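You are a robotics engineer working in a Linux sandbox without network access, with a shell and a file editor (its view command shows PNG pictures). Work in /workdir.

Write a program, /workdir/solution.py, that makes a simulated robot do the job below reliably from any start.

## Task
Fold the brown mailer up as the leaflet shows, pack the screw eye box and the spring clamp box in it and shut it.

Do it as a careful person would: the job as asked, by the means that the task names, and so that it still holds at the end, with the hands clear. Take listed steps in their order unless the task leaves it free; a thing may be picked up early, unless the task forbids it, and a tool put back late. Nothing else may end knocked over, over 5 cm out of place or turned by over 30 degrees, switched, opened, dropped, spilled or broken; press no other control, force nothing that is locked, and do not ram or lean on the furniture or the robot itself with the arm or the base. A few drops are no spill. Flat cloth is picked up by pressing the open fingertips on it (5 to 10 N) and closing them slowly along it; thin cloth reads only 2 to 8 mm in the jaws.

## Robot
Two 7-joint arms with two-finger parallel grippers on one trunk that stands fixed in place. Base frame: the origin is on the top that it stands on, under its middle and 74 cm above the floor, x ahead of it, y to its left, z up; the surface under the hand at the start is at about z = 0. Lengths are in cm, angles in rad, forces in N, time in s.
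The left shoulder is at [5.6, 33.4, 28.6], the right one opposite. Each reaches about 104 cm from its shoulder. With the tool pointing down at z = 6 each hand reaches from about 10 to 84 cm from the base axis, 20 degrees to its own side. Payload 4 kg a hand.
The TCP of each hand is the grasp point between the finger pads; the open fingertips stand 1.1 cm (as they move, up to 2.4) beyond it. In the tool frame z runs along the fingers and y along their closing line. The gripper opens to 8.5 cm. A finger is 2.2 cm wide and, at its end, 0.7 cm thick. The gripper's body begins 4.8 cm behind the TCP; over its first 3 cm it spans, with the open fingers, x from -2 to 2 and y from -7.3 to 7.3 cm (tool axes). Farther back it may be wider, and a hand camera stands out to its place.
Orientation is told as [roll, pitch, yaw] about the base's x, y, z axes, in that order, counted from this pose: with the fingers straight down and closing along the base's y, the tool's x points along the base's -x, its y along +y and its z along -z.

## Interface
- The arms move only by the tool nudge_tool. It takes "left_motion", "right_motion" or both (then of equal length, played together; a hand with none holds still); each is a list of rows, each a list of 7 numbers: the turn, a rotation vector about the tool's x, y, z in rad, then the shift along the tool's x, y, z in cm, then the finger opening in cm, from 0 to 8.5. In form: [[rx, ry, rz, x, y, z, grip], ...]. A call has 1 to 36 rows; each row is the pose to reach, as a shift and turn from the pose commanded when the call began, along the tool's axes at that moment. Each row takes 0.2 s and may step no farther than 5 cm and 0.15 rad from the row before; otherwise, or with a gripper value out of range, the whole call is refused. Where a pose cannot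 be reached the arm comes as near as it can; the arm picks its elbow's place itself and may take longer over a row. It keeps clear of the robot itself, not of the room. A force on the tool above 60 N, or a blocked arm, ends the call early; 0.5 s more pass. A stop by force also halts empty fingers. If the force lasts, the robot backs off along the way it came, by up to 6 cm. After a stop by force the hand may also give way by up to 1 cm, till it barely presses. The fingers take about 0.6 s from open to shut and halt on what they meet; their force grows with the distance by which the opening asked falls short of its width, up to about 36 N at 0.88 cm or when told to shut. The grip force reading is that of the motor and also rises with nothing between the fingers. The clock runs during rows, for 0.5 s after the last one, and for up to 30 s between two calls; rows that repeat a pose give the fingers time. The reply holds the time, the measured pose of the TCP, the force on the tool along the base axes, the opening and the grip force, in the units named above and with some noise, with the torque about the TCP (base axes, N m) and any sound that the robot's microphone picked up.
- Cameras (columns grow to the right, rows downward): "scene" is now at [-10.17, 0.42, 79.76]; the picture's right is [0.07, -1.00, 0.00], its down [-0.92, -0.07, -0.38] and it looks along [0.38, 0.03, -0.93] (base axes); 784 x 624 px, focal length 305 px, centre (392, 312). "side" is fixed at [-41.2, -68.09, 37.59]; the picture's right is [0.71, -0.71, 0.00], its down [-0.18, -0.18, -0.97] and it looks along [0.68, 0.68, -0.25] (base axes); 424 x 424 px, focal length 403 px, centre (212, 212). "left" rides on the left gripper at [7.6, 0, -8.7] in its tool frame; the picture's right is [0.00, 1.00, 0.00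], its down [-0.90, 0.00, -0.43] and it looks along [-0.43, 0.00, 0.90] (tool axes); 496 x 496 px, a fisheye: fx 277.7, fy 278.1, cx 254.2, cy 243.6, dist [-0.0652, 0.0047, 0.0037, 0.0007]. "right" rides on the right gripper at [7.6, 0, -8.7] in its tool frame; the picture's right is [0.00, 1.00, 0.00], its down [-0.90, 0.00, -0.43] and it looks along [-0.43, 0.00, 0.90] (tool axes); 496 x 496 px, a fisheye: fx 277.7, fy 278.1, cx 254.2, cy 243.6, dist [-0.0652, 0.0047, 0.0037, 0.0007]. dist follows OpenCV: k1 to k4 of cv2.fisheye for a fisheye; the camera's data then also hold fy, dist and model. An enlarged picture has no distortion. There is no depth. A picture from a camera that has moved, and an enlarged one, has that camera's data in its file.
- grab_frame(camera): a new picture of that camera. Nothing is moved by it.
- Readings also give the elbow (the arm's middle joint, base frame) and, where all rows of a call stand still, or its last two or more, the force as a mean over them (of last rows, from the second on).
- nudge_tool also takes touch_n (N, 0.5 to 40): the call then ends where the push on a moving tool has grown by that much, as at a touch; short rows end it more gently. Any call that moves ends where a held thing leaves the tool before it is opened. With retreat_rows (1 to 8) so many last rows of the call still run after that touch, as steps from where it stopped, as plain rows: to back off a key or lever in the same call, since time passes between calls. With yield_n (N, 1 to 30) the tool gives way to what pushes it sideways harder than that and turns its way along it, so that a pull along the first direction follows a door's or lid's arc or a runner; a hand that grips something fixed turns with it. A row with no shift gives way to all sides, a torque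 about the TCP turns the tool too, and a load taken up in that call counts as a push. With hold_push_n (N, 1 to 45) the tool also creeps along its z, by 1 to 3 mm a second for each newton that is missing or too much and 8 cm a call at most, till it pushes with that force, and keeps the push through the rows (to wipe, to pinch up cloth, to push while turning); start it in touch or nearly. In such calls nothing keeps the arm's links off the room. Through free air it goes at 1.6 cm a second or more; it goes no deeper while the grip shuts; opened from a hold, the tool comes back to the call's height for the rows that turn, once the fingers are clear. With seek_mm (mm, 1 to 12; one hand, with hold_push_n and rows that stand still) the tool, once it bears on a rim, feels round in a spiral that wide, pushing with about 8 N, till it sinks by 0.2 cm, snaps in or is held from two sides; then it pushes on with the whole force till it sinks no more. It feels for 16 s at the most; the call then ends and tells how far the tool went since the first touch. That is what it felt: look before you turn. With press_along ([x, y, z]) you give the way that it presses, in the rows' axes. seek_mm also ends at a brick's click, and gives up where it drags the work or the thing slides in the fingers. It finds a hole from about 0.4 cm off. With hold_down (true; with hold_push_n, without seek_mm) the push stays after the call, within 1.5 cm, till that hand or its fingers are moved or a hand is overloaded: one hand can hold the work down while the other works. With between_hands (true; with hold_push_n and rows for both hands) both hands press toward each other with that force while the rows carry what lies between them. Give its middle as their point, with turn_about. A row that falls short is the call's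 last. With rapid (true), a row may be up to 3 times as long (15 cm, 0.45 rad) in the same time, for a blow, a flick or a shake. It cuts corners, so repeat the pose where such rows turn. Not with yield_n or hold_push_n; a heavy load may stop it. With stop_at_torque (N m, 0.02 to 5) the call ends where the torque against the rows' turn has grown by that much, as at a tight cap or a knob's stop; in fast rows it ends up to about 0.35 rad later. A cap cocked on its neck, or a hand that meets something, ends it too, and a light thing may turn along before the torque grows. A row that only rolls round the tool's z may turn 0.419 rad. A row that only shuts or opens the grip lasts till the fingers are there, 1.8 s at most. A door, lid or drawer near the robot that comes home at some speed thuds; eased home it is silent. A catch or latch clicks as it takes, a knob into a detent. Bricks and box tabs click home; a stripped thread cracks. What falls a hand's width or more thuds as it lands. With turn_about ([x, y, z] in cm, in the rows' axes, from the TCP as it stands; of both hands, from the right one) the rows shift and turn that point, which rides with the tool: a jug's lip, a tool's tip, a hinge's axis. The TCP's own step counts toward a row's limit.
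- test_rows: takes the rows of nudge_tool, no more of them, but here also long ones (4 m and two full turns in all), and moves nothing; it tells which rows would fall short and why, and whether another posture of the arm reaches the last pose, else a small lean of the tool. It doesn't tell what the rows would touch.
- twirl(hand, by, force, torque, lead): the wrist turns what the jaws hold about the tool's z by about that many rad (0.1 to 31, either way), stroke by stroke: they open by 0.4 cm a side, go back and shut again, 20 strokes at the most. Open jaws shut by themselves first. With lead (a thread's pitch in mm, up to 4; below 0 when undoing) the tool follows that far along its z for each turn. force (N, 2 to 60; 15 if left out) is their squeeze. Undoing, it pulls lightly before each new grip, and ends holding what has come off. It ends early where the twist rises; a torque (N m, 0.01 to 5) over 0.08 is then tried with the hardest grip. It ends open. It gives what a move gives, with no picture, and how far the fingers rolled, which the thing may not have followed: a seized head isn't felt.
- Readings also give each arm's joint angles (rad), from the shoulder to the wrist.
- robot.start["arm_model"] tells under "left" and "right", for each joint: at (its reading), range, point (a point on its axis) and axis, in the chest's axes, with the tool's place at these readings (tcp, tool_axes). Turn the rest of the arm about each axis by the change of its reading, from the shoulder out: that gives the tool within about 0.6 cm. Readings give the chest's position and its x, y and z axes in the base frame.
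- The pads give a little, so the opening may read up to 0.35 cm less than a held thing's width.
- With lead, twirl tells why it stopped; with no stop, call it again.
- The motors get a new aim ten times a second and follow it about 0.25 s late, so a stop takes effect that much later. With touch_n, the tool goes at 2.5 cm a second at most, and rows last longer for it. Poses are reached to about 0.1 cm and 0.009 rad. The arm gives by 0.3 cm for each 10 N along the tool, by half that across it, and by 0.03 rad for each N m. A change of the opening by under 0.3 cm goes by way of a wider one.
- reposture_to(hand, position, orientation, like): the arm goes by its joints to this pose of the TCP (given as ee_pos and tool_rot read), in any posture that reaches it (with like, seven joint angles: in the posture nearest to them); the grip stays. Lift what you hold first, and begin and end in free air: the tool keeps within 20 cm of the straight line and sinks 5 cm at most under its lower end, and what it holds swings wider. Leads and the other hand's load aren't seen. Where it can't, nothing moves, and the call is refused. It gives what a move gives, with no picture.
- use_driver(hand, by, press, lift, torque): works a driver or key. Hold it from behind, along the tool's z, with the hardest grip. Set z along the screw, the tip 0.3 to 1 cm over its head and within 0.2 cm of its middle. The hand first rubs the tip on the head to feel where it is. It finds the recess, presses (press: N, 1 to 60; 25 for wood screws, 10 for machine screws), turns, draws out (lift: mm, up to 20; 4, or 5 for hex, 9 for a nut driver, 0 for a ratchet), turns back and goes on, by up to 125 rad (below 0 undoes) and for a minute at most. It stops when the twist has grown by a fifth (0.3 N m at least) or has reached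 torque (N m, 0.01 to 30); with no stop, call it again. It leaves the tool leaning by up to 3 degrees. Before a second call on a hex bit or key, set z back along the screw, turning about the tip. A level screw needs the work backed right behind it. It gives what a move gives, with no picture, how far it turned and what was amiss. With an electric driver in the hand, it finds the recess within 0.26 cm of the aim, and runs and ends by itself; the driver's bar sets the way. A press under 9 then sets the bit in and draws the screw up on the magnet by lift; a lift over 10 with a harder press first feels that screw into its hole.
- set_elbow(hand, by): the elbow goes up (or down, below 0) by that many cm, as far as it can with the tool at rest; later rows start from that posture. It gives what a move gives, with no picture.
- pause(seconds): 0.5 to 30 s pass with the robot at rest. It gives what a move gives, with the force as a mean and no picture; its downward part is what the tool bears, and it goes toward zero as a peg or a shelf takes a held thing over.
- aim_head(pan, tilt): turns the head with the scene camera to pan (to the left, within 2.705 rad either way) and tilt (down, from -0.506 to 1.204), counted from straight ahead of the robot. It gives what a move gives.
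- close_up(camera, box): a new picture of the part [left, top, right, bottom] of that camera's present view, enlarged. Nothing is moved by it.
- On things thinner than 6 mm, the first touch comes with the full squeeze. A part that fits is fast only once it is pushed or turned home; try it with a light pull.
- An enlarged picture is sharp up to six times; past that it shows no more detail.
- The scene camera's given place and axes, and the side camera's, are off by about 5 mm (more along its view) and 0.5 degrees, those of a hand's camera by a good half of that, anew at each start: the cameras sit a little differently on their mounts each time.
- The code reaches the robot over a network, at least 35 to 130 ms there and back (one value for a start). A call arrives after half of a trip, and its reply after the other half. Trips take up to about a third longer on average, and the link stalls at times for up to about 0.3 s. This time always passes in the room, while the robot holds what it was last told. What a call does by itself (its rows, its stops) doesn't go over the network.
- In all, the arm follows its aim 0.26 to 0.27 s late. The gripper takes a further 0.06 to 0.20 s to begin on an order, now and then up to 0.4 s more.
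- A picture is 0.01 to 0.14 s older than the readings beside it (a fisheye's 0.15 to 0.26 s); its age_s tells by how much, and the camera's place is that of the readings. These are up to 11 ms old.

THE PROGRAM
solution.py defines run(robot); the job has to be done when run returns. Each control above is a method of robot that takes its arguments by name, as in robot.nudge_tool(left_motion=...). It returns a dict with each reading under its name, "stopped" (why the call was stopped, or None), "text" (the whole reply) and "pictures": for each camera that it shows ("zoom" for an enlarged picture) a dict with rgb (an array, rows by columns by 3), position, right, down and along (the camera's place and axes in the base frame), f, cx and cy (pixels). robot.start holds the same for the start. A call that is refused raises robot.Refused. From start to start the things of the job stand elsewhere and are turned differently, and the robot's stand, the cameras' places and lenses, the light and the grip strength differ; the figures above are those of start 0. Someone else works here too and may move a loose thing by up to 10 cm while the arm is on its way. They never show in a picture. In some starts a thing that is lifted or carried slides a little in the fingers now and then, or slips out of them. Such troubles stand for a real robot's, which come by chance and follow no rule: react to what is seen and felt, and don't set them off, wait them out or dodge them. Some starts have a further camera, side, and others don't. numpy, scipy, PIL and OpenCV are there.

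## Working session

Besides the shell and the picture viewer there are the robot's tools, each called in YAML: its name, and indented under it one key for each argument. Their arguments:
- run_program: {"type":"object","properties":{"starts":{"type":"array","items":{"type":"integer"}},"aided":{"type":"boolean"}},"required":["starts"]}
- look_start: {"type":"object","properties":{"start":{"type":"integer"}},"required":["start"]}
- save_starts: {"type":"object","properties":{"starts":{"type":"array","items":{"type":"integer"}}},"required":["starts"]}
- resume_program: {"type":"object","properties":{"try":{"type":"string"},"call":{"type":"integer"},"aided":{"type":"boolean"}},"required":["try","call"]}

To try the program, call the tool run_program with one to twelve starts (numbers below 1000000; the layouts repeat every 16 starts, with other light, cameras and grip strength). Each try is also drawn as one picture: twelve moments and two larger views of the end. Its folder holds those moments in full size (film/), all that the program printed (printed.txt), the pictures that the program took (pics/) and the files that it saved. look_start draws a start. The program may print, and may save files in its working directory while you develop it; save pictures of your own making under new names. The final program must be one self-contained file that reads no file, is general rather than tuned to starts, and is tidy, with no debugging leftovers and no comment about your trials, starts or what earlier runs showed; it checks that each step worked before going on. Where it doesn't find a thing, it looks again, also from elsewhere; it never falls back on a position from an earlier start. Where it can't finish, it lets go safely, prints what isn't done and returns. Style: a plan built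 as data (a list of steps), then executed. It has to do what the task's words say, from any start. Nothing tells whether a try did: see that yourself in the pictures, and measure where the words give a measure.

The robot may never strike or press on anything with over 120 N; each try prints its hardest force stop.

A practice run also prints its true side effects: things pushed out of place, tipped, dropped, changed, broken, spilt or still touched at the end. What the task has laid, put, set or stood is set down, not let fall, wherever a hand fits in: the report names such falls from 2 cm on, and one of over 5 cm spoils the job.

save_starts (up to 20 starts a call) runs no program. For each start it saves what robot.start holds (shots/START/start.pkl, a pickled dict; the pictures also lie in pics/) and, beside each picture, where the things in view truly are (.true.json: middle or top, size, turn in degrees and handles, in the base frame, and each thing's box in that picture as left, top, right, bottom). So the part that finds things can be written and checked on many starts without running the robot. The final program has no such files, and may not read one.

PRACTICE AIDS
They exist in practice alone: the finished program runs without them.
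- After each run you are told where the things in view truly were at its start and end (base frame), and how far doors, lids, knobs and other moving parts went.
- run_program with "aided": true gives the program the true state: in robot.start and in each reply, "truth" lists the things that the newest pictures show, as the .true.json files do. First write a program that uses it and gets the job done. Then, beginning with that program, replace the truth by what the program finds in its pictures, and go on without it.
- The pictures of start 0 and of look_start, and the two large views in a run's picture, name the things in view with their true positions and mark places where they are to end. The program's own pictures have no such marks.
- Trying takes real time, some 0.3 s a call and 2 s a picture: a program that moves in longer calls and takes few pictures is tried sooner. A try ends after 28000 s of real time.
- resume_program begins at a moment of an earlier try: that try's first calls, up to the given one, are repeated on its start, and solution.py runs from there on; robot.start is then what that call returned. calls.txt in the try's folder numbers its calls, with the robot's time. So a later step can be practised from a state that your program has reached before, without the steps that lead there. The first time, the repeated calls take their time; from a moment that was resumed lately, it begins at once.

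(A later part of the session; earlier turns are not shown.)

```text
truly, parts that move: brown mailer right front ear turns from 90 (shut) to 0 (open) degrees: -0 at the start, -25.8 to 159.7 on the way, 89.5 at the end; brown mailer front wall turns from 90 (shut) to 0 (open) degrees: 0 at the start, 0 to 148 on the way, 89 at the end; brown mailer right outer wall turns from 90 (shut) to 0 (open) degrees: -0 at the start, -0 to 90.4 on the way, 89.5 at the end; brown mailer right wall top turns from 90 (shut) to 0 (open) degrees: 0 at the start, -0.2 to 82.2 on the way, 82.1 at the end; brown mailer left front ear turns from 90 (shut) to 0 (open) degrees: -0 at the start, -25.8 to 163.6 on the way, 89.5 at the end; brown mailer right inner wall turns from 90 (shut) to 0 (open) degrees: 0 at the start, -0.1 to 107 on the way, 97.1 at the end; brown mailer left outer wall turns from 90 (shut) to 0 (open) degrees: -0 at the start, -0 to 90.5 on the way, 89.5 at the end; brown mailer right back ear turns from 90 (shut) to 0 (open) degrees: 0 at the start, -68.5 to 156.6 on the way, 89.5 at the end
The mailer is packed and shut.

start 53: the program ran to its end; ended at 874 s after 501 calls; force stops 0; side effects: none; picture: runs/067_start53/film.png
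truly, at the start (base frame, cm): brown mailer middle [29.5, 42.6, 0.2], turned 101.0 degrees; screw eye box middle [56.9, 56.9, 1.0], turned 150.0 degrees; brown mailer inside top [29.1, 42.6, 0.3], turned 101.0 degrees; spring clamp box middle [20.2, 17.1, 0.9], turned 122.0 degrees; brown mailer right front ear middle [35.1, 55.3, 0.2], turned to -0.0 degrees (shut 90.0, open 0.0); leaflet middle [58.9, 12.9, 13.3], turned -136.0 degrees; brown mailer front wall middle [37.5, 44.2, 0.2], turned to 0.0 degrees (shut 90.0, open 0.0); brown mailer right outer wall middle [27.1, 54.5, 0.2], turned to -0.0 degrees (shut 90.0, open 0.0); brown mailer right wall top middle [26.5, 57.5, 0.2], turned to 0.0 degrees (shut 90.0, open 0.0); brown mailer right inner wall middle [25.9, 60.5, 0.2], turned to 0.0 degrees (shut 90.0, open 0.0); brown mailer left inner wall middle [33.0, 24.8, 0.2], turned to 0.0 degrees (shut 90.0, open 0.0); brown mailer left front ear middle [39.6, 33.1, 0.2], turned to -0.0 degrees (shut 90.0, open 0.0); brown mailer left wall top middle [32.4, 27.7, 0.2], turned to 0.0 degrees (shut 90.0, open 0.0); brown mailer left outer wall middle [31.8, 30.8, 0.2], turned to -0.0 degrees (shut 90.0, open 0.0); brown mailer right back ear middle [19.4, 52.2, 0.2], turned to 0.0 degrees (shut 90.0, open 0.0); brown mailer left back ear middle [23.8, 29.9, 0.2], turned to 0.0 degrees (shut 90.0, open 0.0)
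truly, at the end (base frame, cm): brown mailer middle [30.6, 29.5, 0.2], turned 85.0 degrees; screw eye box middle [30.2, 25.8, 1.3], turned 166.0 degrees; brown mailer inside top [30.2, 29.5, 0.3], turned 85.0 degrees; spring clamp box middle [31.0, 32.3, 1.2], turned 174.0 degrees; brown mailer left wall top middle [29.8, 20.5, 5.7], turned to 79.9 degrees (shut 90.0, open 0.0); brown mailer left lid wing middle [29.9, 21.2, 3.4], turned to 88.9 degrees (shut 90.0, open 0.0); brown mailer left inner wall middle [29.9, 20.8, 3.1], turned to 99.2 degrees (shut 90.0, open 0.0); brown mailer left outer wall middle [29.8, 20.1, 2.9], turned to 89.6 degrees (shut 90.0, open 0.0); brown mailer right wall top middle [31.3, 38.4, 5.7], turned to 83.7 degrees (shut 90.0, open 0.0); brown mailer left front ear middle [32.9, 20.2, 2.8], turned to 89.5 degrees (shut 90.0, open 0.0); brown mailer left back ear middle [26.9, 20.7, 2.7], turned to 89.5 degrees (shut 90.0, open 0.0); brown mailer lid middle [30.5, 29.5, 5.4], turned to 91.1 degrees (shut 90.0, open 0.0); brown mailer right front ear middle [34.4, 38.2, 2.8], turned to 89.5 degrees (shut 90.0, open 0.0); brown mailer right lid wing middle [31.2, 37.7, 3.4], turned to 88.8 degrees (shut 90.0, open 0.0); brown mailer right outer wall middle [31.3, 38.8, 2.9], turned to 89.5 degrees (shut 90.0, open 0.0); brown mailer right inner wall middle [31.3, 38.1, 3.0], turned to 95.5 degrees (shut 90.0, open 0.0)
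truly, parts that move: brown mailer right front ear turns from 90 (shut) to 0 (open) degrees: -0 at the start, -32.1 to 159.2 on the way, 89.5 at the end; brown mailer front wall turns from 90 (shut) to 0 (open) degrees: 0 at the start, 0 to 150.3 on the way, 89 at the end; brown mailer right outer wall turns from 90 (shut) to 0 (open) degrees: -0 at the start, -0 to 90.4 on the way, 89.5 at the end; brown mailer right wall top turns from 90 (shut) to 0 (open) degrees: 0 at the start, 0 to 83.7 on the way, 83.7 at the end; brown mailer right inner wall turns from 90 (shut) to 0 (open) degrees: 0 at the start, 0 to 102.1 on the way, 95.5 at the end; brown mailer left inner wall turns from 90 (shut) to 0 (open) degrees: 0 at the start, 0 to 101.1 on the way, 99.2 at the end; brown mailer left front ear turns from 90 (shut) to 0 (open) degrees: -0 at the start, -32.1 to 162.9 on the way, 89.5 at the end; brown mailer left wall top turns from 90 (shut) to 0 (open) degrees: 0 at the start, -0.2 to 86.8 on the way, 79.9 at the end
A setback: there was no click.
A setback: the screw eye box is not between the fingers.
The mailer is packed and shut.

start 57: the program ran to its end; ended at 680 s after 384 calls; force stops 0; side effects: none; picture: runs/067_start57/film.png
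truly, at the start (base frame, cm): brown mailer middle [16.8, -9.3, 0.2], turned 104.0 degrees; screw eye box middle [25.4, -35.2, 1.0], turned 150.0 degrees; brown mailer inside top [16.4, -9.4, 0.3], turned 104.0 degrees; spring clamp box middle [13.0, 23.8, 0.9], turned 67.0 degrees; brown mailer left inner wall middle [21.2, -26.9, 0.2], turned to 0.0 degrees (shut 90.0, open 0.0); brown mailer left wall top middle [20.5, -24.0, 0.2], turned to 0.0 degrees (shut 90.0, open 0.0); brown mailer left front ear middle [27.3, -18.3, 0.2], turned to -0.0 degrees (shut 90.0, open 0.0); brown mailer left outer wall middle [19.7, -21.0, 0.2], turned to -0.0 degrees (shut 90.0, open 0.0); brown mailer front wall middle [24.7, -7.3, 0.2], turned to 0.0 degrees (shut 90.0, open 0.0); brown mailer right front ear middle [21.8, 3.7, 0.2], turned to -0.0 degrees (shut 90.0, open 0.0)
truly, at the end (base frame, cm): brown mailer middle [25.0, 3.4, 0.2], turned 94.0 degrees; screw eye box middle [13.7, 40.2, 1.0], turned 126.0 degrees; brown mailer inside top [24.6, 3.3, 0.3], turned 94.0 degrees; spring clamp box middle [13.0, 23.8, 0.9], turned 67.0 degrees; brown mailer tuck flap middle [19.9, 3.0, 18.5], turned to -0.0 degrees (shut 90.0, open 0.0); brown mailer right lid wing middle [19.1, 13.1, 11.0], turned to 1.2 degrees (shut 90.0, open 0.0); brown mailer lid middle [19.8, 3.0, 10.9], turned to 1.0 degrees (shut 90.0, open 0.0); brown mailer right wall top middle [24.4, 12.4, 5.7], turned to 84.6 degrees (shut 90.0, open 0.0); brown mailer left lid wing middle [20.6, -7.2, 11.0], turned to 1.3 degrees (shut 90.0, open 0.0); brown mailer right inner wall middle [24.4, 12.0, 3.0], turned to 94.6 degrees (shut 90.0, open 0.0); brown mailer right back ear middle [21.4, 12.1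, 2.8], turned to 89.5 degrees (shut 90.0, open 0.0); brown mailer right outer wall middle [24.4, 12.7, 2.9], turned to 89.5 degrees (shut 90.0, open 0.0); brown mailer right front ear middle [27.4, 12.6, 2.8], turned to 89.5 degrees (shut 90.0, open 0.0); brown mailer back wall middle [19.7, 3.0, 2.9], turned to 90.1 degrees (shut 90.0, open 0.0); brown mailer front wall middle [30.4, 3.8, 2.9], turned to 90.1 degrees (shut 90.0, open 0.0); brown mailer left wall top middle [25.7, -5.6, 5.7], turned to 80.7 degrees (shut 90.0, open 0.0)
truly, parts that move: brown mailer left inner wall turns from 90 (shut) to 0 (open) degrees: 0 at the start, 0 to 105.3 on the way, 98.5 at the end; brown mailer left wall top turns from 90 (shut) to 0 (open) degrees: 0 at the start, 0 to 83.9 on the way, 80.7 at the end; brown mailer left front ear turns from 90 (shut) to 0 (open) degrees: -0 at the start, -34.7 to 159.7 on the way, 89.5 at the end; brown mailer left outer wall turns from 90 (shut) to 0 (open) degrees: -0 at the start, -0 to 90.4 on the way, 89.6 at the end; brown mailer front wall turns from 90 (shut) to 0 (open) degrees: 0 at the start, 0 to 151 on the way, 90.1 at the end; brown mailer right front ear turns from 90 (shut) to 0 (open) degrees: -0 at the start, -34.7 to 162.6 on the way, 89.5 at the end; brown mailer left back ear turns from 90 (shut) to 0 (open) degrees: 0 at the start, -66 to 154.8 on the way, 89.5 at the end; brown mailer left lid wing turns from 90 (shut) to 0 (open) degrees: 0 at the start, 0 to 1.7 on the way, 1.3 at the end
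A setback: the screw eye box is not between the fingers.
A setback: the screw eye box has moved.
A setback: an arm stopped short (out of reach).
A setback: an arm stopped short (out of reach).
A setback: an arm stopped short (out of reach).
A setback: an arm stopped short (out of reach).
A setback: an arm stopped short (out of reach).
A setback: an arm stopped short (out of reach).

start 58: the program ran to its end; ended at 750 s after 449 calls; force stops 0; side effects: none; picture: runs/067_start58/film.png
truly, at the start (base frame, cm): brown mailer middle [33.5, 41.2, 0.2], turned 99.0 degrees; screw eye box middle [55.4, 52.7, 1.0], turned -155.0 degrees; brown mailer inside top [33.1, 41.1, 0.3], turned 99.0 degrees; spring clamp box middle [20.1, 15.7, 0.9], turned -155.0 degrees; leaflet middle [52.5, 10.1, 13.3], turned -143.0 degrees; brown mailer front wall middle [41.5, 42.5, 0.2], turned to 0.0 degrees (shut 90.0, open 0.0); brown mailer right front ear middle [39.6, 53.7, 0.2], turned to -0.0 degrees (shut 90.0, open 0.0); brown mailer right outer wall middle [31.5, 53.2, 0.2], turned to -0.0 degrees (shut 90.0, open 0.0); brown mailer left front ear middle [43.3, 31.3, 0.2], turned to -0.0 degrees (shut 90.0, open 0.0); brown mailer right wall top middle [31.0, 56.2, 0.2], turned to 0.0 degrees (shut 90.0, open 0.0); brown mailer right inner wall middle [30.5, 59.2, 0.2], turned to 0.0 degrees (shut 90.0, open 0.0); brown mailer left outer wall middle [35.5, 29.3, 0.2], turned to -0.0 degrees (shut 90.0, open 0.0); brown mailer back wall middle [25.5, 39.9, 0.2], turned to -0.0 degrees (shut 90.0, open 0.0); brown mailer right back ear middle [23.8, 51.1, 0.2], turned to 0.0 degrees (shut 90.0, open 0.0); brown mailer left wall top middle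 [36.0, 26.2, 0.2], turned to 0.0 degrees (shut 90.0, open 0.0); brown mailer left inner wall middle [36.5, 23.2, 0.2], turned to 0.0 degrees (shut 90.0, open 0.0)
truly, at the end (base frame, cm): brown mailer middle [38.7, 31.6, 0.2], turned 40.0 degrees; screw eye box middle [35.6, 29.6, 1.3], turned -57.0 degrees; brown mailer inside top [38.4, 31.9, 0.3], turned 40.0 degrees; spring clamp box middle [40.7, 33.7, 1.2], turned 129.0 degrees; brown mailer left lid wing middle [27.4, 29.2, 11.0], turned to 1.2 degrees (shut 90.0, open 0.0); brown mailer tuck flap middle [36.0, 34.7, 18.2], turned to 30.5 degrees (shut 90.0, open 0.0); brown mailer left wall top middle [31.7, 25.8, 5.7], turned to 80.3 degrees (shut 90.0, open 0.0); brown mailer lid middle [35.2, 35.7, 10.9], turned to 1.3 degrees (shut 90.0, open 0.0); brown mailer right lid wing middle [43.1, 42.2, 11.0], turned to 1.1 degrees (shut 90.0, open 0.0); brown mailer left outer wall middle [31.5, 25.6, 2.9], turned to 89.6 degrees (shut 90.0, open 0.0); brown mailer left inner wall middle [32.0, 26.1, 3.1], turned to 98.8 degrees (shut 90.0, open 0.0); brown mailer left back ear middle [29.8, 28.2, 2.8], turned to 89.5 degrees (shut 90.0, open 0.0); brown mailer left front ear middle [33.7, 23.5, 2.8], turned to 89.5 degrees (shut 90.0, open 0.0); brown mailer right wall top middle [45.6, 37.4, 5.7], turned to 81.5 degrees (shut 90.0, open 0.0); brown mailer right front ear middle [47.5, 35.0, 2.8], turned to 89.5 degrees (shut 90.0, open 0.0); brown mailer front wall middle [42.1, 27.5, 2.9], turned to 89.7 degrees (shut 90.0, open 0.0)
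truly, parts that move: brown mailer front wall turns from 90 (shut) to 0 (open) degrees: 0 at the start, 0 to 149.9 on the way, 89.7 at the end; brown mailer right front ear turns from 90 (shut) to 0 (open) degrees: -0 at the start, -30.9 to 155.9 on the way, 89.5 at the end; brown mailer right outer wall turns from 90 (shut) to 0 (open) degrees: -0 at the start, -0 to 90.4 on the way, 89.5 at the end; brown mailer left front ear turns from 90 (shut) to 0 (open) degrees: -0 at the start, -30.9 to 159.5 on the way, 89.5 at the end; brown mailer right wall top turns from 90 (shut) to 0 (open) degrees: 0 at the start, 0 to 86.7 on the way, 81.5 at the end; brown mailer right inner wall turns from 90 (shut) to 0 (open) degrees: 0 at the start, 0 to 103.6 on the way, 97.7 at the end; brown mailer left outer wall turns from 90 (shut) to 0 (open) degrees: -0 at the start, -0 to 90.4 on the way, 89.6 at the end; brown mailer back wall turns from 90 (shut) to 0 (open) degrees: -0 at the start, -0 to 158.2 on the way, 89.5 at the end
A setback: an arm's way is blocked.
A setback: an arm stopped short (stopped in row 3 (right hand): the arm was blocked (upper arm on something outside); the commanded pose is now the measured one).
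A setback: an arm stopped short (stopped in row 6 (right hand): the arm was blocked; the commanded pose is now the measured one).
A setback: an arm stopped short (stopped in row 6 (right hand): the arm was blocked (upper arm on something outside); the commanded pose is now the measured one).
A setback: an arm stopped short (stopped in row 6 (right hand): the arm was blocked (upper arm on something outside); the commanded pose is now the measured one).
A setback: an arm stopped short (stopped in row 6 (right hand): the arm was blocked; the commanded pose is now the measured one).
A setback: an arm stopped short (stopped in row 6 (right hand): the arm was blocked (upper arm on something outside); the commanded pose is now the measured one).
A setback: an arm stopped short (stopped in row 6 (right hand): the arm was blocked (upper arm on something outside); the commanded pose is now the measured one).
A setback: an arm stopped short (stopped in row 5 (right hand): the arm was blocked; the commanded pose is now the measured one).
A setback: an arm stopped short (stopped in row 5 (right hand): the arm was blocked (upper arm on something outside); the commanded pose is now the measured one).
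A setback: an arm stopped short (stopped in row 6 (right hand): the arm was blocked (upper arm on something outside); the commanded pose is now the measured one).
A setback: an arm stopped short (stopped in row 3 (right hand): the arm was blocked (upper arm on something outside); the commanded pose is now the measured one).
A setback: an arm stopped short (stopped in row 6 (right hand): the arm was blocked (upper arm on something outside); the commanded pose is now the measured one).
A setback: an arm stopped short (stopped in row 6 (right hand): the arm was blocked (upper arm on something outside); the commanded pose is now the measured one).
A setback: an arm stopped short (stopped in row 6 (right hand): the arm was blocked (upper arm on something outside); the commanded pose is now the measured one).
Stopped, as an arm stopped short (stopped in row 6 (right hand): the arm was blocked (upper arm on something outside); the commanded pose is now the measured one).
Not done: fold the flap; tuck in the wings; tuck in the flap and shut the lid

start 60: the program ran to its end; ended at 733 s after 432 calls; force stops 0; side effects: none; picture: runs/067_start60/film.png
truly, at the start (base frame, cm): brown mailer middle [21.4, 1.7, 0.2], turned 92.0 degrees; screw eye box middle [17.0, 37.5, 1.0], turned 147.0 degrees; brown mailer inside top [21.0, 1.7, 0.3], turned 92.0 degrees; spring clamp box middle [28.3, -35.4, 0.9], turned 3.0 degrees; leaflet middle [49.4, 1.3, 13.3], turned -96.0 degrees; brown mailer left front ear middle [29.9, -9.3, 0.2], turned to -0.0 degrees (shut 90.0, open 0.0); brown mailer left inner wall middle [22.2, -16.5, 0.2], turned to 0.0 degrees (shut 90.0, open 0.0); brown mailer right front ear middle [28.9, 13.4, 0.2], turned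 to -0.0 degrees (shut 90.0, open 0.0); brown mailer left wall top middle [22.0, -13.4, 0.2], turned to 0.0 degrees (shut 90.0, open 0.0); brown mailer left outer wall middle [21.9, -10.4, 0.2], turned to -0.0 degrees (shut 90.0, open 0.0); brown mailer front wall middle [29.5, 2.1, 0.2], turned to 0.0 degrees (shut 90.0, open 0.0); brown mailer right inner wall middle [20.6, 19.9, 0.2], turned to 0.0 degrees (shut 90.0, open 0.0); brown mailer right wall top middle [20.8, 16.9, 0.2], turned to 0.0 degrees (shut 90.0, open 0.0); brown mailer right outer wall middle [20.9, 13.8, 0.2], turned to -0.0 degrees (shut 90.0, open 0.0); brown mailer left back ear middle [13.9, -10.0, 0.2], turned to 0.0 degrees (shut 90.0, open 0.0)
truly, at the end (base frame, cm): brown mailer middle [21.3, 1.2, 0.2], turned 97.0 degrees; screw eye box middle [21.5, -2.6, 1.3], turned -174.0 degrees; brown mailer inside top [20.9, 1.1, 0.3], turned 97.0 degrees; spring clamp box middle [20.6, 4.1, 1.2], turned 6.0 degrees; brown mailer left wall top middle [22.4, -7.8, 5.7], turned to 82.0 degrees (shut 90.0, open 0.0); brown mailer left lid wing middle [22.3, -7.0, 3.4], turned to 88.8 degrees (shut 90.0, open 0.0); brown mailer left inner wall middle [22.3, -7.4, 3.0], turned to 97.2 degrees (shut 90.0, open 0.0); brown mailer left outer wall middle [22.4, -8.1, 2.9], turned to 89.5 degrees (shut 90.0, open 0.0); brown mailer left front ear middle [25.4, -7.4, 2.8], turned to 89.5 degrees (shut 90.0, open 0.0); brown mailer lid middle [21.3, 1.2, 5.4], turned to 91.1 degrees (shut 90.0, open 0.0); brown mailer right wall top middle [20.2, 10.1, 5.7], turned to 83.2 degrees (shut 90.0, open 0.0); brown mailer right front ear middle [23.3, 10.5, 2.8], turned to 89.5 degrees (shut 90.0, open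 0.0); brown mailer back wall middle [16.0, 0.5, 2.9], turned to 91.4 degrees (shut 90.0, open 0.0); brown mailer front wall middle [26.7, 1.8, 2.9], turned to 89.0 degrees (shut 90.0, open 0.0); brown mailer tuck flap middle [26.4, 1.8, 2.8], turned to 88.4 degrees (shut 90.0, open 0.0); leaflet middle [49.4, 1.3, 13.3], turned -96.0 degrees
truly, parts that move: brown mailer left front ear turns from 90 (shut) to 0 (open) degrees: -0 at the start, -33.4 to 158.4 on the way, 89.5 at the end; brown mailer left inner wall turns from 90 (shut) to 0 (open) degrees: 0 at the start, 0 to 102.8 on the way, 97.2 at the end; brown mailer right front ear turns from 90 (shut) to 0 (open) degrees: -0 at the start, -33.4 to 163.8 on the way, 89.5 at the end; brown mailer left wall top turns from 90 (shut) to 0 (open) degrees: 0 at the start, -0.1 to 82.1 on the way, 82 at the end; brown mailer left outer wall turns from 90 (shut) to 0 (open) degrees: -0 at the start, -0 to 90.5 on the way, 89.5 at the end; brown mailer front wall turns from 90 (shut) to 0 (open) degrees: 0 at the start, 0 to 150.6 on the way, 89 at the end; brown mailer right inner wall turns from 90 (shut) to 0 (open) degrees: 0 at the start, 0 to 102.8 on the way, 96 at the end; brown mailer right wall top turns from 90 (shut) to 0 (open) degrees: 0 at the start, -0.3 to 85.4 on the way, 83.2 at the end
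A setback: the spring clamp box is not between the fingers.
The mailer is packed and shut.

start 61: the program ran to its end; ended at 599 s after 355 calls; force stops 0; side effects: none; picture: runs/067_start61/film.png
truly, at the start (base frame, cm): brown mailer middle [22.2, -9.1, 0.2], turned 70.0 degrees; screw eye box middle [22.8, -44.3, 1.0], turned -162.0 degrees; brown mailer inside top [21.8, -9.0, 0.3], turned 70.0 degrees; spring clamp box middle [9.5, 19.3, 0.9], turned 79.0 degrees; brown mailer right front ear middle [33.7, -1.3, 0.2], turned to -0.0 degrees (shut 90.0, open 0.0); brown mailer right outer wall middle [26.4, 2.2, 0.2], turned to -0.0 degrees (shut 90.0, open 0.0); brown mailer right wall top middle [27.5, 5.1, 0.2], turned to 0.0 degrees (shut 90.0, open 0.0); brown mailer front wall middle [29.8, -11.9, 0.2], turned to 0.0 degrees (shut 90.0, open 0.0); brown mailer right inner wall middle [28.5, 8.0, 0.2], turned to 0.0 degrees (shut 90.0, open 0.0); brown mailer right back ear middle [18.6, 4.3, 0.2], turned to 0.0 degrees (shut 90.0, open 0.0); brown mailer back wall middle [14.5, -6.3, 0.2], turned to -0.0 degrees (shut 90.0, open 0.0); brown mailer left front ear middle [25.7, -22.5, 0.2], turned to -0.0 degrees (shut 90.0, open 0.0); brown mailer left outer wall middle [18.0, -20.4, 0.2], turned to -0.0 degrees (shut 90.0, open 0.0); brown mailer right lid wing middle [10.5, 6.1, 0.2], turned to 0.0 degrees (shut 90.0, open 0.0); brown mailer left wall top middle [16.9, -23.3, 0.2], turned to 0.0 degrees (shut 90.0, open 0.0); brown mailer lid middle [7.0, -3.5, 0.2], turned to -0.0 degrees (shut 90.0, open 0.0)
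truly, at the end (base frame, cm): brown mailer middle [26.0, 2.8, 0.2], turned 93.0 degrees; screw eye box middle [26.1, -0.5, 1.3], turned -179.0 degrees; brown mailer inside top [25.6, 2.8, 0.3], turned 93.0 degrees; spring clamp box middle [25.8, 5.9, 1.2], turned -176.0 degrees; brown mailer left wall top middle [26.5, -6.2, 5.7], turned to 81.7 degrees (shut 90.0, open 0.0); brown mailer left lid wing middle [26.5, -5.4, 3.4], turned to 88.8 degrees (shut 90.0, open 0.0); brown mailer left inner wall middle [26.5, -5.8, 3.1], turned to 97.5 degrees (shut 90.0, open 0.0); brown mailer left outer wall middle [26.6, -6.5, 2.9], turned to 89.5 degrees (shut 90.0, open 0.0); brown mailer left front ear middle [29.6, -6.0, 2.8], turned to 89.5 degrees (shut 90.0, open 0.0); brown mailer left back ear middle [23.6, -6.4, 2.7], turned to 89.5 degrees (shut 90.0, open 0.0); brown mailer lid middle [26.0, 2.8, 5.4], turned to 91.1 degrees (shut 90.0, open 0.0); brown mailer right wall top middle [25.5, 11.8, 5.7], turned to 82.0 degrees (shut 90.0, open 0.0); brown mailer right front ear middle [28.6, 12.0, 2.8], turned to 89.5 degrees (shut 90.0, open 0.0); brown mailer back wall middle [20.7, 2.5, 2.9], turned to 91.4 degrees (shut 90.0, open 0.0); brown mailer front wall middle [31.5, 3.1, 2.9], turned to 89.0 degrees (shut 90.0, open 0.0); brown mailer tuck flap middle [31.1, 3.1, 2.8], turned to 88.4 degrees (shut 90.0, open 0.0)
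truly, parts that move: brown mailer right front ear turns from 90 (shut) to 0 (open) degrees: -0 at the start, -36.2 to 161.6 on the way, 89.5 at the end; brown mailer right outer wall turns from 90 (shut) to 0 (open) degrees: -0 at the start, -0 to 90.4 on the way, 89.5 at the end; brown mailer right wall top turns from 90 (shut) to 0 (open) degrees: 0 at the start, -0.2 to 85.7 on the way, 82 at the end; brown mailer front wall turns from 90 (shut) to 0 (open) degrees: 0 at the start, 0 to 151.4 on the way, 89 at the end; brown mailer right inner wall turns from 90 (shut) to 0 (open) degrees: 0 at the start, 0 to 104.2 on the way, 97.2 at the end; brown mailer right back ear turns from 90 (shut) to 0 (open) degrees: 0 at the start, -67.6 to 155.2 on the way, 89.5 at the end; brown mailer back wall turns from 90 (shut) to 0 (open) degrees: -0 at the start, -0 to 159.2 on the way, 91.4 at the end; brown mailer left front ear turns from 90 (shut) to 0 (open) degrees: -0 at the start, -36.2 to 161.2 on the way, 89.5 at the end
The mailer is packed and shut.

start 62: the program ran to its end; ended at 716 s after 424 calls; force stops 0; side effects: none; picture: runs/067_start62/film.png
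truly, at the start (base frame, cm): brown mailer middle [19.6, -5.9, 0.2], turned 108.0 degrees; screw eye box middle [28.7, -35.0, 1.0], turned 116.0 degrees; brown mailer inside top [19.2, -6.0, 0.3], turned 108.0 degrees; spring clamp box middle [18.8, 28.5, 0.9], turned -30.0 degrees; brown mailer left inner wall middle [25.2, -23.2, 0.2], turned to 0.0 degrees (shut 90.0, open 0.0); brown mailer left front ear middle [30.7, -14.2, 0.2], turned to -0.0 degrees (shut 90.0, open 0.0); brown mailer left wall top middle [24.3, -20.3, 0.2], turned to 0.0 degrees (shut 90.0, open 0.0); brown mailer left outer wall middle [23.3, -17.4, 0.2], turned to -0.0 degrees (shut 90.0, open 0.0); brown mailer left back ear middle [15.5, -19.2, 0.2], turned to 0.0 degrees (shut 90.0, open 0.0); brown mailer front wall middle [27.3, -3.4, 0.2], turned to 0.0 degrees (shut 90.0, open 0.0); brown mailer right front ear middle [23.6, 7.4, 0.2], turned to -0.0 degrees (shut 90.0, open 0.0)
truly, at the end (base frame, cm): brown mailer middle [25.4, -3.8, 0.2], turned 84.0 degrees; screw eye box middle [25.0, -7.5, 1.3], turned 172.0 degrees; brown mailer inside top [25.0, -3.8, 0.3], turned 84.0 degrees; spring clamp box middle [25.8, -0.9, 1.2], turned -7.0 degrees; brown mailer right wall top middle [26.3, 5.1, 5.7], turned to 82.3 degrees (shut 90.0, open 0.0); brown mailer left wall top middle [24.4, -12.8, 5.7], turned to 81.7 degrees (shut 90.0, open 0.0); brown mailer right lid wing middle [26.2, 4.4, 3.4], turned to 88.8 degrees (shut 90.0, open 0.0); brown mailer right outer wall middle [26.4, 5.5, 2.9], turned to 89.5 degrees (shut 90.0, open 0.0); brown mailer right inner wall middle [26.3, 4.8, 3.0], turned to 96.9 degrees (shut 90.0, open 0.0); brown mailer right back ear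 middle [23.4, 5.5, 2.7], turned to 89.5 degrees (shut 90.0, open 0.0); brown mailer left front ear middle [27.5, -13.1, 2.8], turned to 89.5 degrees (shut 90.0, open 0.0); brown mailer left lid wing middle [24.4, -12.0, 3.4], turned to 88.8 degrees (shut 90.0, open 0.0); brown mailer left outer wall middle [24.4, -13.1, 2.9], turned to 89.5 degrees (shut 90.0, open 0.0); brown mailer left inner wall middle [24.4, -12.4, 3.1], turned to 97.5 degrees (shut 90.0, open 0.0); brown mailer right front ear middle [29.4, 4.8, 2.8], turned to 89.5 degrees (shut 90.0, open 0.0); brown mailer lid middle [25.3, -3.8, 5.4], turned to 91.2 degrees (shut 90.0, open 0.0)
truly, parts that move: brown mailer left inner wall turns from 90 (shut) to 0 (open) degrees: 0 at the start, 0 to 109.7 on the way, 97.5 at the end; brown mailer left front ear turns from 90 (shut) to 0 (open) degrees: -0 at the start, -36.1 to 155.9 on the way, 89.5 at the end; brown mailer left wall top turns from 90 (shut) to 0 (open) degrees: 0 at the start, 0 to 91.5 on the way, 81.7 at the end; brown mailer left outer wall turns from 90 (shut) to 0 (open) degrees: -0 at the start, -0 to 90.4 on the way, 89.5 at the end; brown mailer left back ear turns from 90 (shut) to 0 (open) degrees: 0 at the start, -66.5 to 157.9 on the way, 89.5 at the end; brown mailer front wall turns from 90 (shut) to 0 (open) degrees: 0 at the start, 0 to 151.4 on the way, 89 at the end; brown mailer right front ear turns from 90 (shut) to 0 (open) degrees: -0 at the start, -36.1 to 161.1 on the way, 89.5 at the end; brown mailer left lid wing turns from 90 (shut) to 0 (open) degrees: 0 at the start, -0.3 to 90.5 on the way, 88.8 at the end
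The mailer is packed and shut.

start 63: the program ran to its end; ended at 915 s after 510 calls; force stops 0; side effects: none; picture: runs/067_start63/film.png
truly, at the start (base frame, cm): brown mailer middle [19.5, 4.0, 0.2], turned 46.0 degrees; screw eye box middle [19.5, 37.4, 1.0], turned 152.0 degrees; brown mailer inside top [19.2, 4.3, 0.3], turned 46.0 degrees; spring clamp box middle [18.6, -34.1, 0.9], turned 35.0 degrees; leaflet middle [45.3, -4.7, 13.3], turned -95.0 degrees; brown mailer right inner wall middle [32.3, 17.0, 0.2], turned to 0.0 degrees (shut 90.0, open 0.0); brown mailer right wall top middle [30.2, 14.9, 0.2], turned to 0.0 degrees (shut 90.0, open 0.0); brown mailer right front ear middle [33.2, 6.5, 0.2], turned to -0.0 degrees (shut 90.0, open 0.0); brown mailer front wall middle [25.3, -1.7, 0.2], turned to 0.0 degrees (shut 90.0, open 0.0); brown mailer right outer wall middle [28.0, 12.7, 0.2], turned to -0.0 degrees (shut 90.0, open 0.0); brown mailer left front ear middle [17.3, -9.7, 0.2], turned to -0.0 degrees (shut 90.0, open 0.0); brown mailer right back ear middle [21.7, 17.7, 0.2], turned to 0.0 degrees (shut 90.0, open 0.0)
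truly, at the end (base frame, cm): brown mailer middle [18.9, -1.7, 0.2], turned 82.0 degrees; screw eye box middle [18.1, -5.2, 1.3], turned 166.0 degrees; brown mailer inside top [18.5, -1.6, 0.3], turned 82.0 degrees; spring clamp box middle [19.3, 1.4, 1.2], turned -11.0 degrees; brown mailer right wall top middle [20.2, 7.2, 5.7], turned to 82.2 degrees (shut 90.0, open 0.0); brown mailer right lid wing middle [20.1, 6.5, 3.4], turned to 88.8 degrees (shut 90.0, open 0.0); brown mailer right inner wall middle [20.1, 6.9, 3.0], turned to 97.0 degrees (shut 90.0, open 0.0); brown mailer right outer wall middle [20.2, 7.6, 2.9], turned to 89.5 degrees (shut 90.0, open 0.0); brown mailer left wall top middle [17.5, -10.6, 5.6], turned to 91.2 degrees (shut 90.0, open 0.0); brown mailer right front ear middle [23.2, 6.8, 2.8], turned to 89.5 degrees (shut 90.0, open 0.0); brown mailer right back ear middle [17.3, 7.7, 2.7], turned to 89.5 degrees (shut 90.0, open 0.0); brown mailer lid middle [18.8, -1.7, 5.4], turned to 91.1 degrees (shut 90.0, open 0.0); brown mailer left front ear middle [20.6, -11.0, 2.8], turned to 89.5 degrees (shut 90.0, open 0.0); leaflet middle [45.3, -4.7, 13.3], turned -95.0 degrees; brown mailer left lid wing middle [17.6, -9.8, 3.4], turned to 88.8 degrees (shut 90.0, open 0.0); brown mailer left outer wall middle [17.5, -10.9, 2.9], turned to 89.5 degrees (shut 90.0, open 0.0)
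truly, parts that move: brown mailer right inner wall turns from 90 (shut) to 0 (open) degrees: 0 at the start, 0 to 105.2 on the way, 97 at the end; brown mailer right wall top turns from 90 (shut) to 0 (open) degrees: 0 at the start, -0.1 to 82.3 on the way, 82.2 at the end; brown mailer right front ear turns from 90 (shut) to 0 (open) degrees: -0 at the start, -31.7 to 158.7 on the way, 89.5 at the end; brown mailer front wall turns from 90 (shut) to 0 (open) degrees: 0 at the start, 0 to 150.1 on the way, 89 at the end; brown mailer right outer wall turns from 90 (shut) to 0 (open) degrees: -0 at the start, -0.1 to 90.4 on the way, 89.5 at the end; brown mailer left front ear turns from 90 (shut) to 0 (open) degrees: -0 at the start, -31.7 to 160 on the way, 89.5 at the end; brown mailer right back ear turns from 90 (shut) to 0 (open) degrees: 0 at the start, -70 to 158.6 on the way, 89.5 at the end; brown mailer right lid wing turns from 90 (shut) to 0 (open) degrees: 0 at the start, -0.4 to 90 on the way, 88.8 at the end
A setback: the back crease did not take.
The mailer is packed and shut.
```

```bash
cd /workdir; ./sm 067 200 | head -90
```

```text
== runs/067_start48
END 502 824.4 48 BW=91 FW=89 LBE=90 LFE=90 LIW=98 LLW=89 LOW=90 LWT=82 L=91 RBE=90 RFE=90 RIW=95 RLW=89 ROW=90 RWT=84 TF=88
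== runs/067_start49
END 356 616.6 36 BW=91 FW=89 LBE=90 LFE=90 LIW=98 LLW=89 LOW=90 LWT=81 L=91 RBE=90 RFE=90 RIW=98 RLW=89 ROW=90 RWT=82 TF=88
== runs/067_start50
END 386 676.9 37 BW=91 FW=89 LBE=90 LFE=90 LIW=96 LLW=89 LOW=90 LWT=83 L=91 RBE=90 RFE=90 RIW=97 RLW=89 ROW=90 RWT=82 TF=88
== runs/067_start53
TROUBLE 261 roll in the left wall listen there was no click
TROUBLE 315 pack the screw eye box feel the screw eye box is not between the fingers
END 501 873.9 48 BW=91 FW=89 LBE=90 LFE=90 LIW=99 LLW=89 LOW=90 LWT=80 L=91 RBE=90 RFE=90 RIW=96 RLW=89 ROW=90 RWT=84 TF=88
== runs/067_start57
TROUBLE 313 pack the screw eye box feel the screw eye box is not between the fingers
TROUBLE 329 pack the screw eye box look the screw eye box has moved
   REFUSED 340 reposture_to it found no way there; nothing moved
TROUBLE 346 pack the screw eye box move an arm stopped short (out of reach)
TROUBLE 355 pack the screw eye box reach an arm stopped short (out of reach)
TROUBLE 367 pack the screw eye box move an arm stopped short (out of reach)
TROUBLE 376 pack the screw eye box reach an arm stopped short (out of reach)
TROUBLE 384 pack the screw eye box reach an arm stopped short (out of reach)
END 384 680.4 68 BW=90 FW=90 LBE=90 LFE=90 LIW=98 LOW=90 LWT=81 RBE=90 RFE=90 RIW=95 ROW=90 RWT=85
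== runs/067_start58
   REFUSED 365 reposture_to it found no way there; nothing moved
   REFUSED 367 reposture_to it found no way there; nothing moved
   REFUSED 369 reposture_to it found no way there; nothing moved
   REFUSED 371 reposture_to it found no way there; nothing moved
   REFUSED 373 reposture_to it found no way there; nothing moved
TROUBLE 373 fold the flap reach an arm's way is blocked
   ! 403 stopped in row 3 (right hand): the arm was blocked (upper arm on something outside); the commanded pose is now the measured one
TROUBLE 403 fold the flap move an arm stopped short (stopped in row 3 (right hand): the arm was blocked (upper arm on something outside); the commanded pose is now the measured one)
   ! 406 stopped in row 6 (right hand): the arm was blocked; the commanded pose is now the measured one
   ! 408 stopped in row 6 (right hand): the arm was blocked (upper arm on something outside); the commanded pose is now the measured one
   ! 410 stopped in row 6 (right hand): the arm was blocked (upper arm on something outside); the commanded pose is now the measured one
   ! 411 stopped in row 6 (right hand): the arm was blocked; the commanded pose is now the measured one
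   ! 412 stopped in row 6 (right hand): the arm was blocked (upper arm on something outside); the commanded pose is now the measured one
   ! 413 stopped in row 6 (right hand): the arm was blocked (upper arm on something outside); the commanded pose is now the measured one
   ! 414 stopped in row 5 (right hand): the arm was blocked; the commanded pose is now the measured one
   ! 415 stopped in row 5 (right hand): the arm was blocked (upper arm on something outside); the commanded pose is now the measured one
   ! 416 stopped in row 6 (right hand): the arm was blocked (upper arm on something outside); the commanded pose is now the measured one
   ! 441 stopped in row 3 (right hand): the arm was blocked (upper arm on something outside); the commanded pose is now the measured one
TROUBLE 441 fold the flap move an arm stopped short (stopped in row 3 (right hand): the arm was blocked (upper arm on something outside); the commanded pose is now the measured one)
   ! 444 stopped in row 6 (right hand): the arm was blocked (upper arm on something outside); the commanded pose is now the measured one
   ! 446 stopped in row 6 (right hand): the arm was blocked (upper arm on something outside); the commanded pose is now the measured one
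   ! 448 stopped in row 6 (right hand): the arm was blocked (upper arm on something outside); the commanded pose is now the measured one
   ! 449 stopped in row 6 (right hand): the arm was blocked (upper arm on something outside); the commanded pose is now the measured one
END 449 750.3 38 BW=90 FW=90 LBE=90 LFE=90 LIW=99 LOW=90 LWT=80 RBE=90 RFE=90 RIW=98 ROW=90 RWT=82 TF=30
== runs/067_start60
TROUBLE 318 pack the spring clamp box feel the spring clamp box is not between the fingers
END 432 732.7 42 BW=91 FW=89 LBE=90 LFE=90 LIW=97 LLW=89 LOW=90 LWT=82 L=91 RBE=90 RFE=90 RIW=96 RLW=89 ROW=90 RWT=83 TF=88
== runs/067_start61
END 355 599.0 30 BW=91 FW=89 LBE=90 LFE=90 LIW=98 LLW=89 LOW=90 LWT=82 L=91 RBE=90 RFE=90 RIW=97 RLW=89 ROW=90 RWT=82 TF=88
== runs/067_start62
END 424 716.3 30 BW=91 FW=89 LBE=90 LFE=90 LIW=98 LLW=89 LOW=90 LWT=82 L=91 RBE=90 RFE=90 RIW=97 RLW=89 ROW=90 RWT=82 TF=88
== runs/067_start63
TROUBLE 124 raise the back wall see_folded the back crease did not take
   unseen 132 screw eye box (np.int64(13), 13, 0)
   unseen 135 screw eye box (np.int64(13), 13, 0)
   unseen 139 screw eye box (np.int64(11), 11, 0)
END 510 915.2 60 BW=91 FW=89 LBE=90 LFE=90 LIW=88 LLW=89 LOW=90 LWT=91 L=91 RBE=90 RFE=90 RIW=97 RLW=89 ROW=90 RWT=82 TF=88
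```

```bash
cd /workdir && ./ln 067 58 345 406 260; cat qq.py
```

```text
#347 see_packed 56/56,0.00
#347 finish pack the spring clamp box err[-0.7 0.4 -2.3] 
#352 reach L[4.5 -6.8 9] g7.5 err[-0.7 0.4 -2.3] 
 seen/true LWT 90/80
#355 look err[0 0 -0] 213/219,0.00
#356 L[5.6 -5.4 3] g0.3 
#356 take L[5.6 -5.4 3] g0.3 gf30 
#359 carry err[0 0.1 0.4] 
 REFUSED 365 reposture_to it found no way there; nothing moved
 REFUSED 367 reposture_to it found no way there; nothing moved
 REFUSED 369 reposture_to it found no way there; nothing moved
 REFUSED 371 reposture_to it found no way there; nothing moved
 REFUSED 373 reposture_to it found no way there; nothing moved
TROUBLE 373 fold the flap reach an arm's way is blocked
#373 reach R[-15.7 1.7 25.4] g6.0 
 seen/true LWT 90/80
#386 reach L[5.6 -6.9 9] g7.6 
 seen/true LWT 90/80
#389 look err[0.1 0.1 0.5] 204/217,0.00
#390 L[5.7 -5.4 3] F[0 -1 2] g0.3 
#390 take L[5.7 -5.4 3] F[0 -1 2] g0.3 gf31 
#392 carry err[0.1 -0.1 -0.1] 
#396 reach R[-9.5 5.3 22.4] g6.0 
 seen/true LWT 90/80
#399 look err[0 -0.1 0] 259/293,0.00
#400 R[-4 5.3 18.4] g0.3 
 ! 403 the right upper arm leant on something, up to 43 N
 ! 403 stopped in row 3 (right hand): the arm was blocked (upper arm on something outside); the commanded pose is now the measured one
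TROUBLE 403 fold the flap an arm stopped short (stopped in row 3 (right hand): the arm was blocked (upper arm on something outside); the commanded pose is now the measured one)
#403 R[-4.1 4 17.3] F[1 -2 3] g0.3 L=-3 TF=63 
 ! 404 the right upper arm leant on something, up to 14 N
 ! 405 the right upper arm leant on something, up to 18 N
 ! 406 the right upper arm leant on something, up to 59 N
 ! 406 hardest press of base, trunk or arm so far: 51 N
 ! 406 stopped in row 6 (right hand): the arm was blocked; the commanded pose is now the measured one
 ! 407 the right upper arm leant on something, up to 7 N
 ! 407 hardest press of base, trunk or arm so far: 51 N
 ! 408 the right upper arm leant on something, up to 50 N
 ! 408 hardest press of base, trunk or arm so far: 51 N
 ! 408 stopped in row 6 (right hand): the arm was blocked (upper arm on something outside); the commanded pose is now the measured one
 ! 409 hardest press of base, trunk or arm so far: 51 N
 ! 410 the right upper arm leant on something, up to 55 N
 ! 410 hardest press of base, trunk or arm so far: 51 N
 ! 410 stopped in row 6 (right hand): the arm was blocked (upper arm on something outside); the commanded pose is now the measured one
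 ! 411 the right upper arm leant on something, up to 54 N
 ! 411 hardest press of base, trunk or arm so far: 51 N
 ! 411 stopped in row 6 (right hand): the arm was blocked; the commanded pose is now the measured one
 ! 412 the right upper arm leant on something, up to 48 N
 ! 412 hardest press of base, trunk or arm so far: 51 N
 ! 412 stopped in row 6 (right hand): the arm was blocked (upper arm on something outside); the commanded pose is now the measured one
 ! 413 the right upper arm leant on something, up to 54 N
 ! 413 hardest press of base, trunk or arm so far: 51 N
 ! 413 stopped in row 6 (right hand): the arm was blocked (upper arm on something outside); the commanded pose is now the measured one
 ! 414 the right upper arm leant on something, up to 44 N
 ! 414 hardest press of base, trunk or arm so far: 51 N
 ! 414 stopped in row 5 (right hand): the arm was blocked; the commanded pose is now the measured one
 ! 415 the right upper arm leant on something, up to 60 N
 ! 415 hardest press of base, trunk or arm so far: 56 N
 ! 415 stopped in row 5 (right hand): the arm was blocked (upper arm on something outside); the commanded pose is now the measured one
 ! 416 the right upper arm leant on something, up to 42 N
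 ! 416 hardest press of base, trunk or arm so far: 56 N
 ! 416 stopped in row 6 (right hand): the arm was blocked (upper arm on something outside); the commanded pose is now the measured one
 ! 417 hardest press of base, trunk or arm so far: 56 N
 ! 419 hardest press of base, trunk or arm so far: 56 N
 ! 420 hardest press of base, trunk or arm so far: 56 N
 ! 421 hardest press of base, trunk or arm so far: 56 N
 ! 422 hardest press of base, trunk or arm so far: 56 N
 ! 423 hardest press of base, trunk or arm so far: 56 N
 seen/true LWT 90/80 TF 0/34
 ! 427 hardest press of base, trunk or arm so far: 56 N
 ! 428 hardest press of base, trunk or arm so far: 56 N
import sys, numpy as np, glob
exec("".join(open(f).read() for f in sorted(glob.glob("src/*.py"))))
np.set_printoptions(precision=1, suppress=True, linewidth=200)
run, a, b = sys.argv[1], int(sys.argv[2]), int(sys.argv[3])
q = np.loadtxt(f"runs/{run}/q.txt"); calls = {int(l.split()[0]): l.split()[3] for l in open(f"runs/{run}/calls.txt") if l[0].isdigit()}
last = {}
for n in sorted(set(q[:, -1].astype(int))):
    P = {}
    for r in q[q[:, -1] == n]:
        h = "left" if r[0] else "right"
        axes = Rotation.from_euler("xyz", r[4:7]).as_matrix() @ tool(180)
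        s = stance(r[1:4] + axes[:, 2] * 2.2, axes, 4); P[h] = (Posture(h, s), Posture(h, s, r[14:17]), r)
    if a <= n <= b:
        o = []
        for h, (m, t, r) in P.items():
            if n == a or h not in last or abs(r[1:7] - last[h][1:7]).max() > 0.1: o.append(f"{h[0]} {r[1:4]} j7 {np.degrees(r[13]) * (1 if h == 'right' else -1):.0f}/{m.last_joint:.0f} drift {norm(m.elbow - t.elbow):.0f}")
        g = [ball_gap(P['left'][i].limbs, P['left'][i].limb_radii, P['right'][i].limbs, P['right'][i].limb_radii) for i in (0, 1)]
        print(n, calls.get(n, '')[:5], *o, "gap %.1f/%.1f" % tuple(g))
    last = {h: P[h][2] for h in P}
```

```bash
cd /workdir && ./ln 067 57 295 384 260
```

```text
#302 reach R[-1.5 -0.1 7] g7.3 
#305 look err[-0.1 -0.1 0.6] 168/168,0.00
#306 R[-1.4 -0.1 0.8] g7.3 
#307 R[-1.3 0 0.7] F[-1 -1 -2] g4.6 
#308 R[-1.2 -0 4.3] g4.6 
#308 take R[-1.2 -0 4.3] g4.6 gf22 
 ! 309 stopped in row 4 (right hand): the held thing left the tool; the commanded pose is now the measured one
TROUBLE 313 pack the screw eye box feel the screw eye box is not between the fingers
#313 feel R[-3.5 -3.7 9] g3.7 err[-0.6 -0.1 0.3] 
#313 reach R[-3.5 -3.7 9] g3.7 err[-0.6 -0.1 0.3] 
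 seen/true LWT 90/81
#326 reach R[-5.3 -3.8 7] g7.3 err[-4 -3.8 0.6] 
TROUBLE 329 pack the screw eye box look the screw eye box has moved
#329 look err[-1.6 -1.4 -0.7] 132/136,0.00
 seen/true LWT 90/81
 REFUSED 340 reposture_to it found no way there; nothing moved
 ! 342 left hand out of reach, approached as far as the arm can: row 4 (row 4: the arm would meet the robot's body; short by 0.8 cm and 0.035 rad)
#342 reach L[0.4 -0.7 8] g7.2 
#345 look err[-0.3 -0 -0.2] 115/120,0.00
 ! 346 left hand out of reach, approached as far as the arm can: row 1 (row 1: the arm would meet the robot's body; short by 1.8 cm and 0.017 rad)
TROUBLE 346 pack the screw eye box an arm stopped short (out of reach)
#346 L[0.3 -0.7 7.8] g7.2 
 ! 347 left hand out of reach, approached as far as the arm can: row 1 (row 1: the arm would meet the robot's body; short by 0.4 cm and 0.0 rad)
 seen/true LWT 90/81
 ! 355 left hand out of reach, approached as far as the arm can: row 7 (row 7: the arm would meet the robot's body; short by 1.6 cm and 0.017 rad)
TROUBLE 355 pack the screw eye box reach an arm stopped short (out of reach)
#355 reach L[1.2 -0.2 8.4] g7.2 
 seen/true LWT 90/81
 ! 363 left hand out of reach, approached as far as the arm can: row 7 (row 7: the arm would meet the robot's body; short by 0.5 cm and 0.0 rad)
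#363 reach L[0.6 -0.4 8.1] g7.2 
#366 look err[-0.2 -0 -0.2] 116/121,0.00
 ! 367 left hand out of reach, approached as far as the arm can: row 1 (row 1: the arm would meet the robot's body; short by 0.4 cm and 0.0 rad)
TROUBLE 367 pack the screw eye box an arm stopped short (out of reach)
#367 L[0.2 -0.2 6.5] g7.2 
 ! 368 left hand out of reach, approached as far as the arm can: row 1 (row 1: the arm would meet the robot's body; short by 0.4 cm and 0.0 rad)
 seen/true LWT 90/81
 ! 376 left hand out of reach, approached as far as the arm can: row 7 (row 7: the arm would meet the robot's body; short by 1.1 cm and 0.017 rad)
TROUBLE 376 pack the screw eye box reach an arm stopped short (out of reach)
#376 reach L[0.8 -0.6 8.1] g7.2 
 seen/true LWT 90/81
 ! 384 left hand out of reach, approached as far as the arm can: row 7 (row 7: the arm would meet the robot's body; short by 1.9 cm and 0.017 rad)
TROUBLE 384 pack the screw eye box reach an arm stopped short (out of reach)
#384 reach L[1.2 -0.2 8.8] g7.2 
END 384 680.4 68 BW=90 FW=90 LBE=90 LFE=90 LIW=98 LOW=90 LWT=81 RBE=90 RFE=90 RIW=95 ROW=90 RWT=85
```

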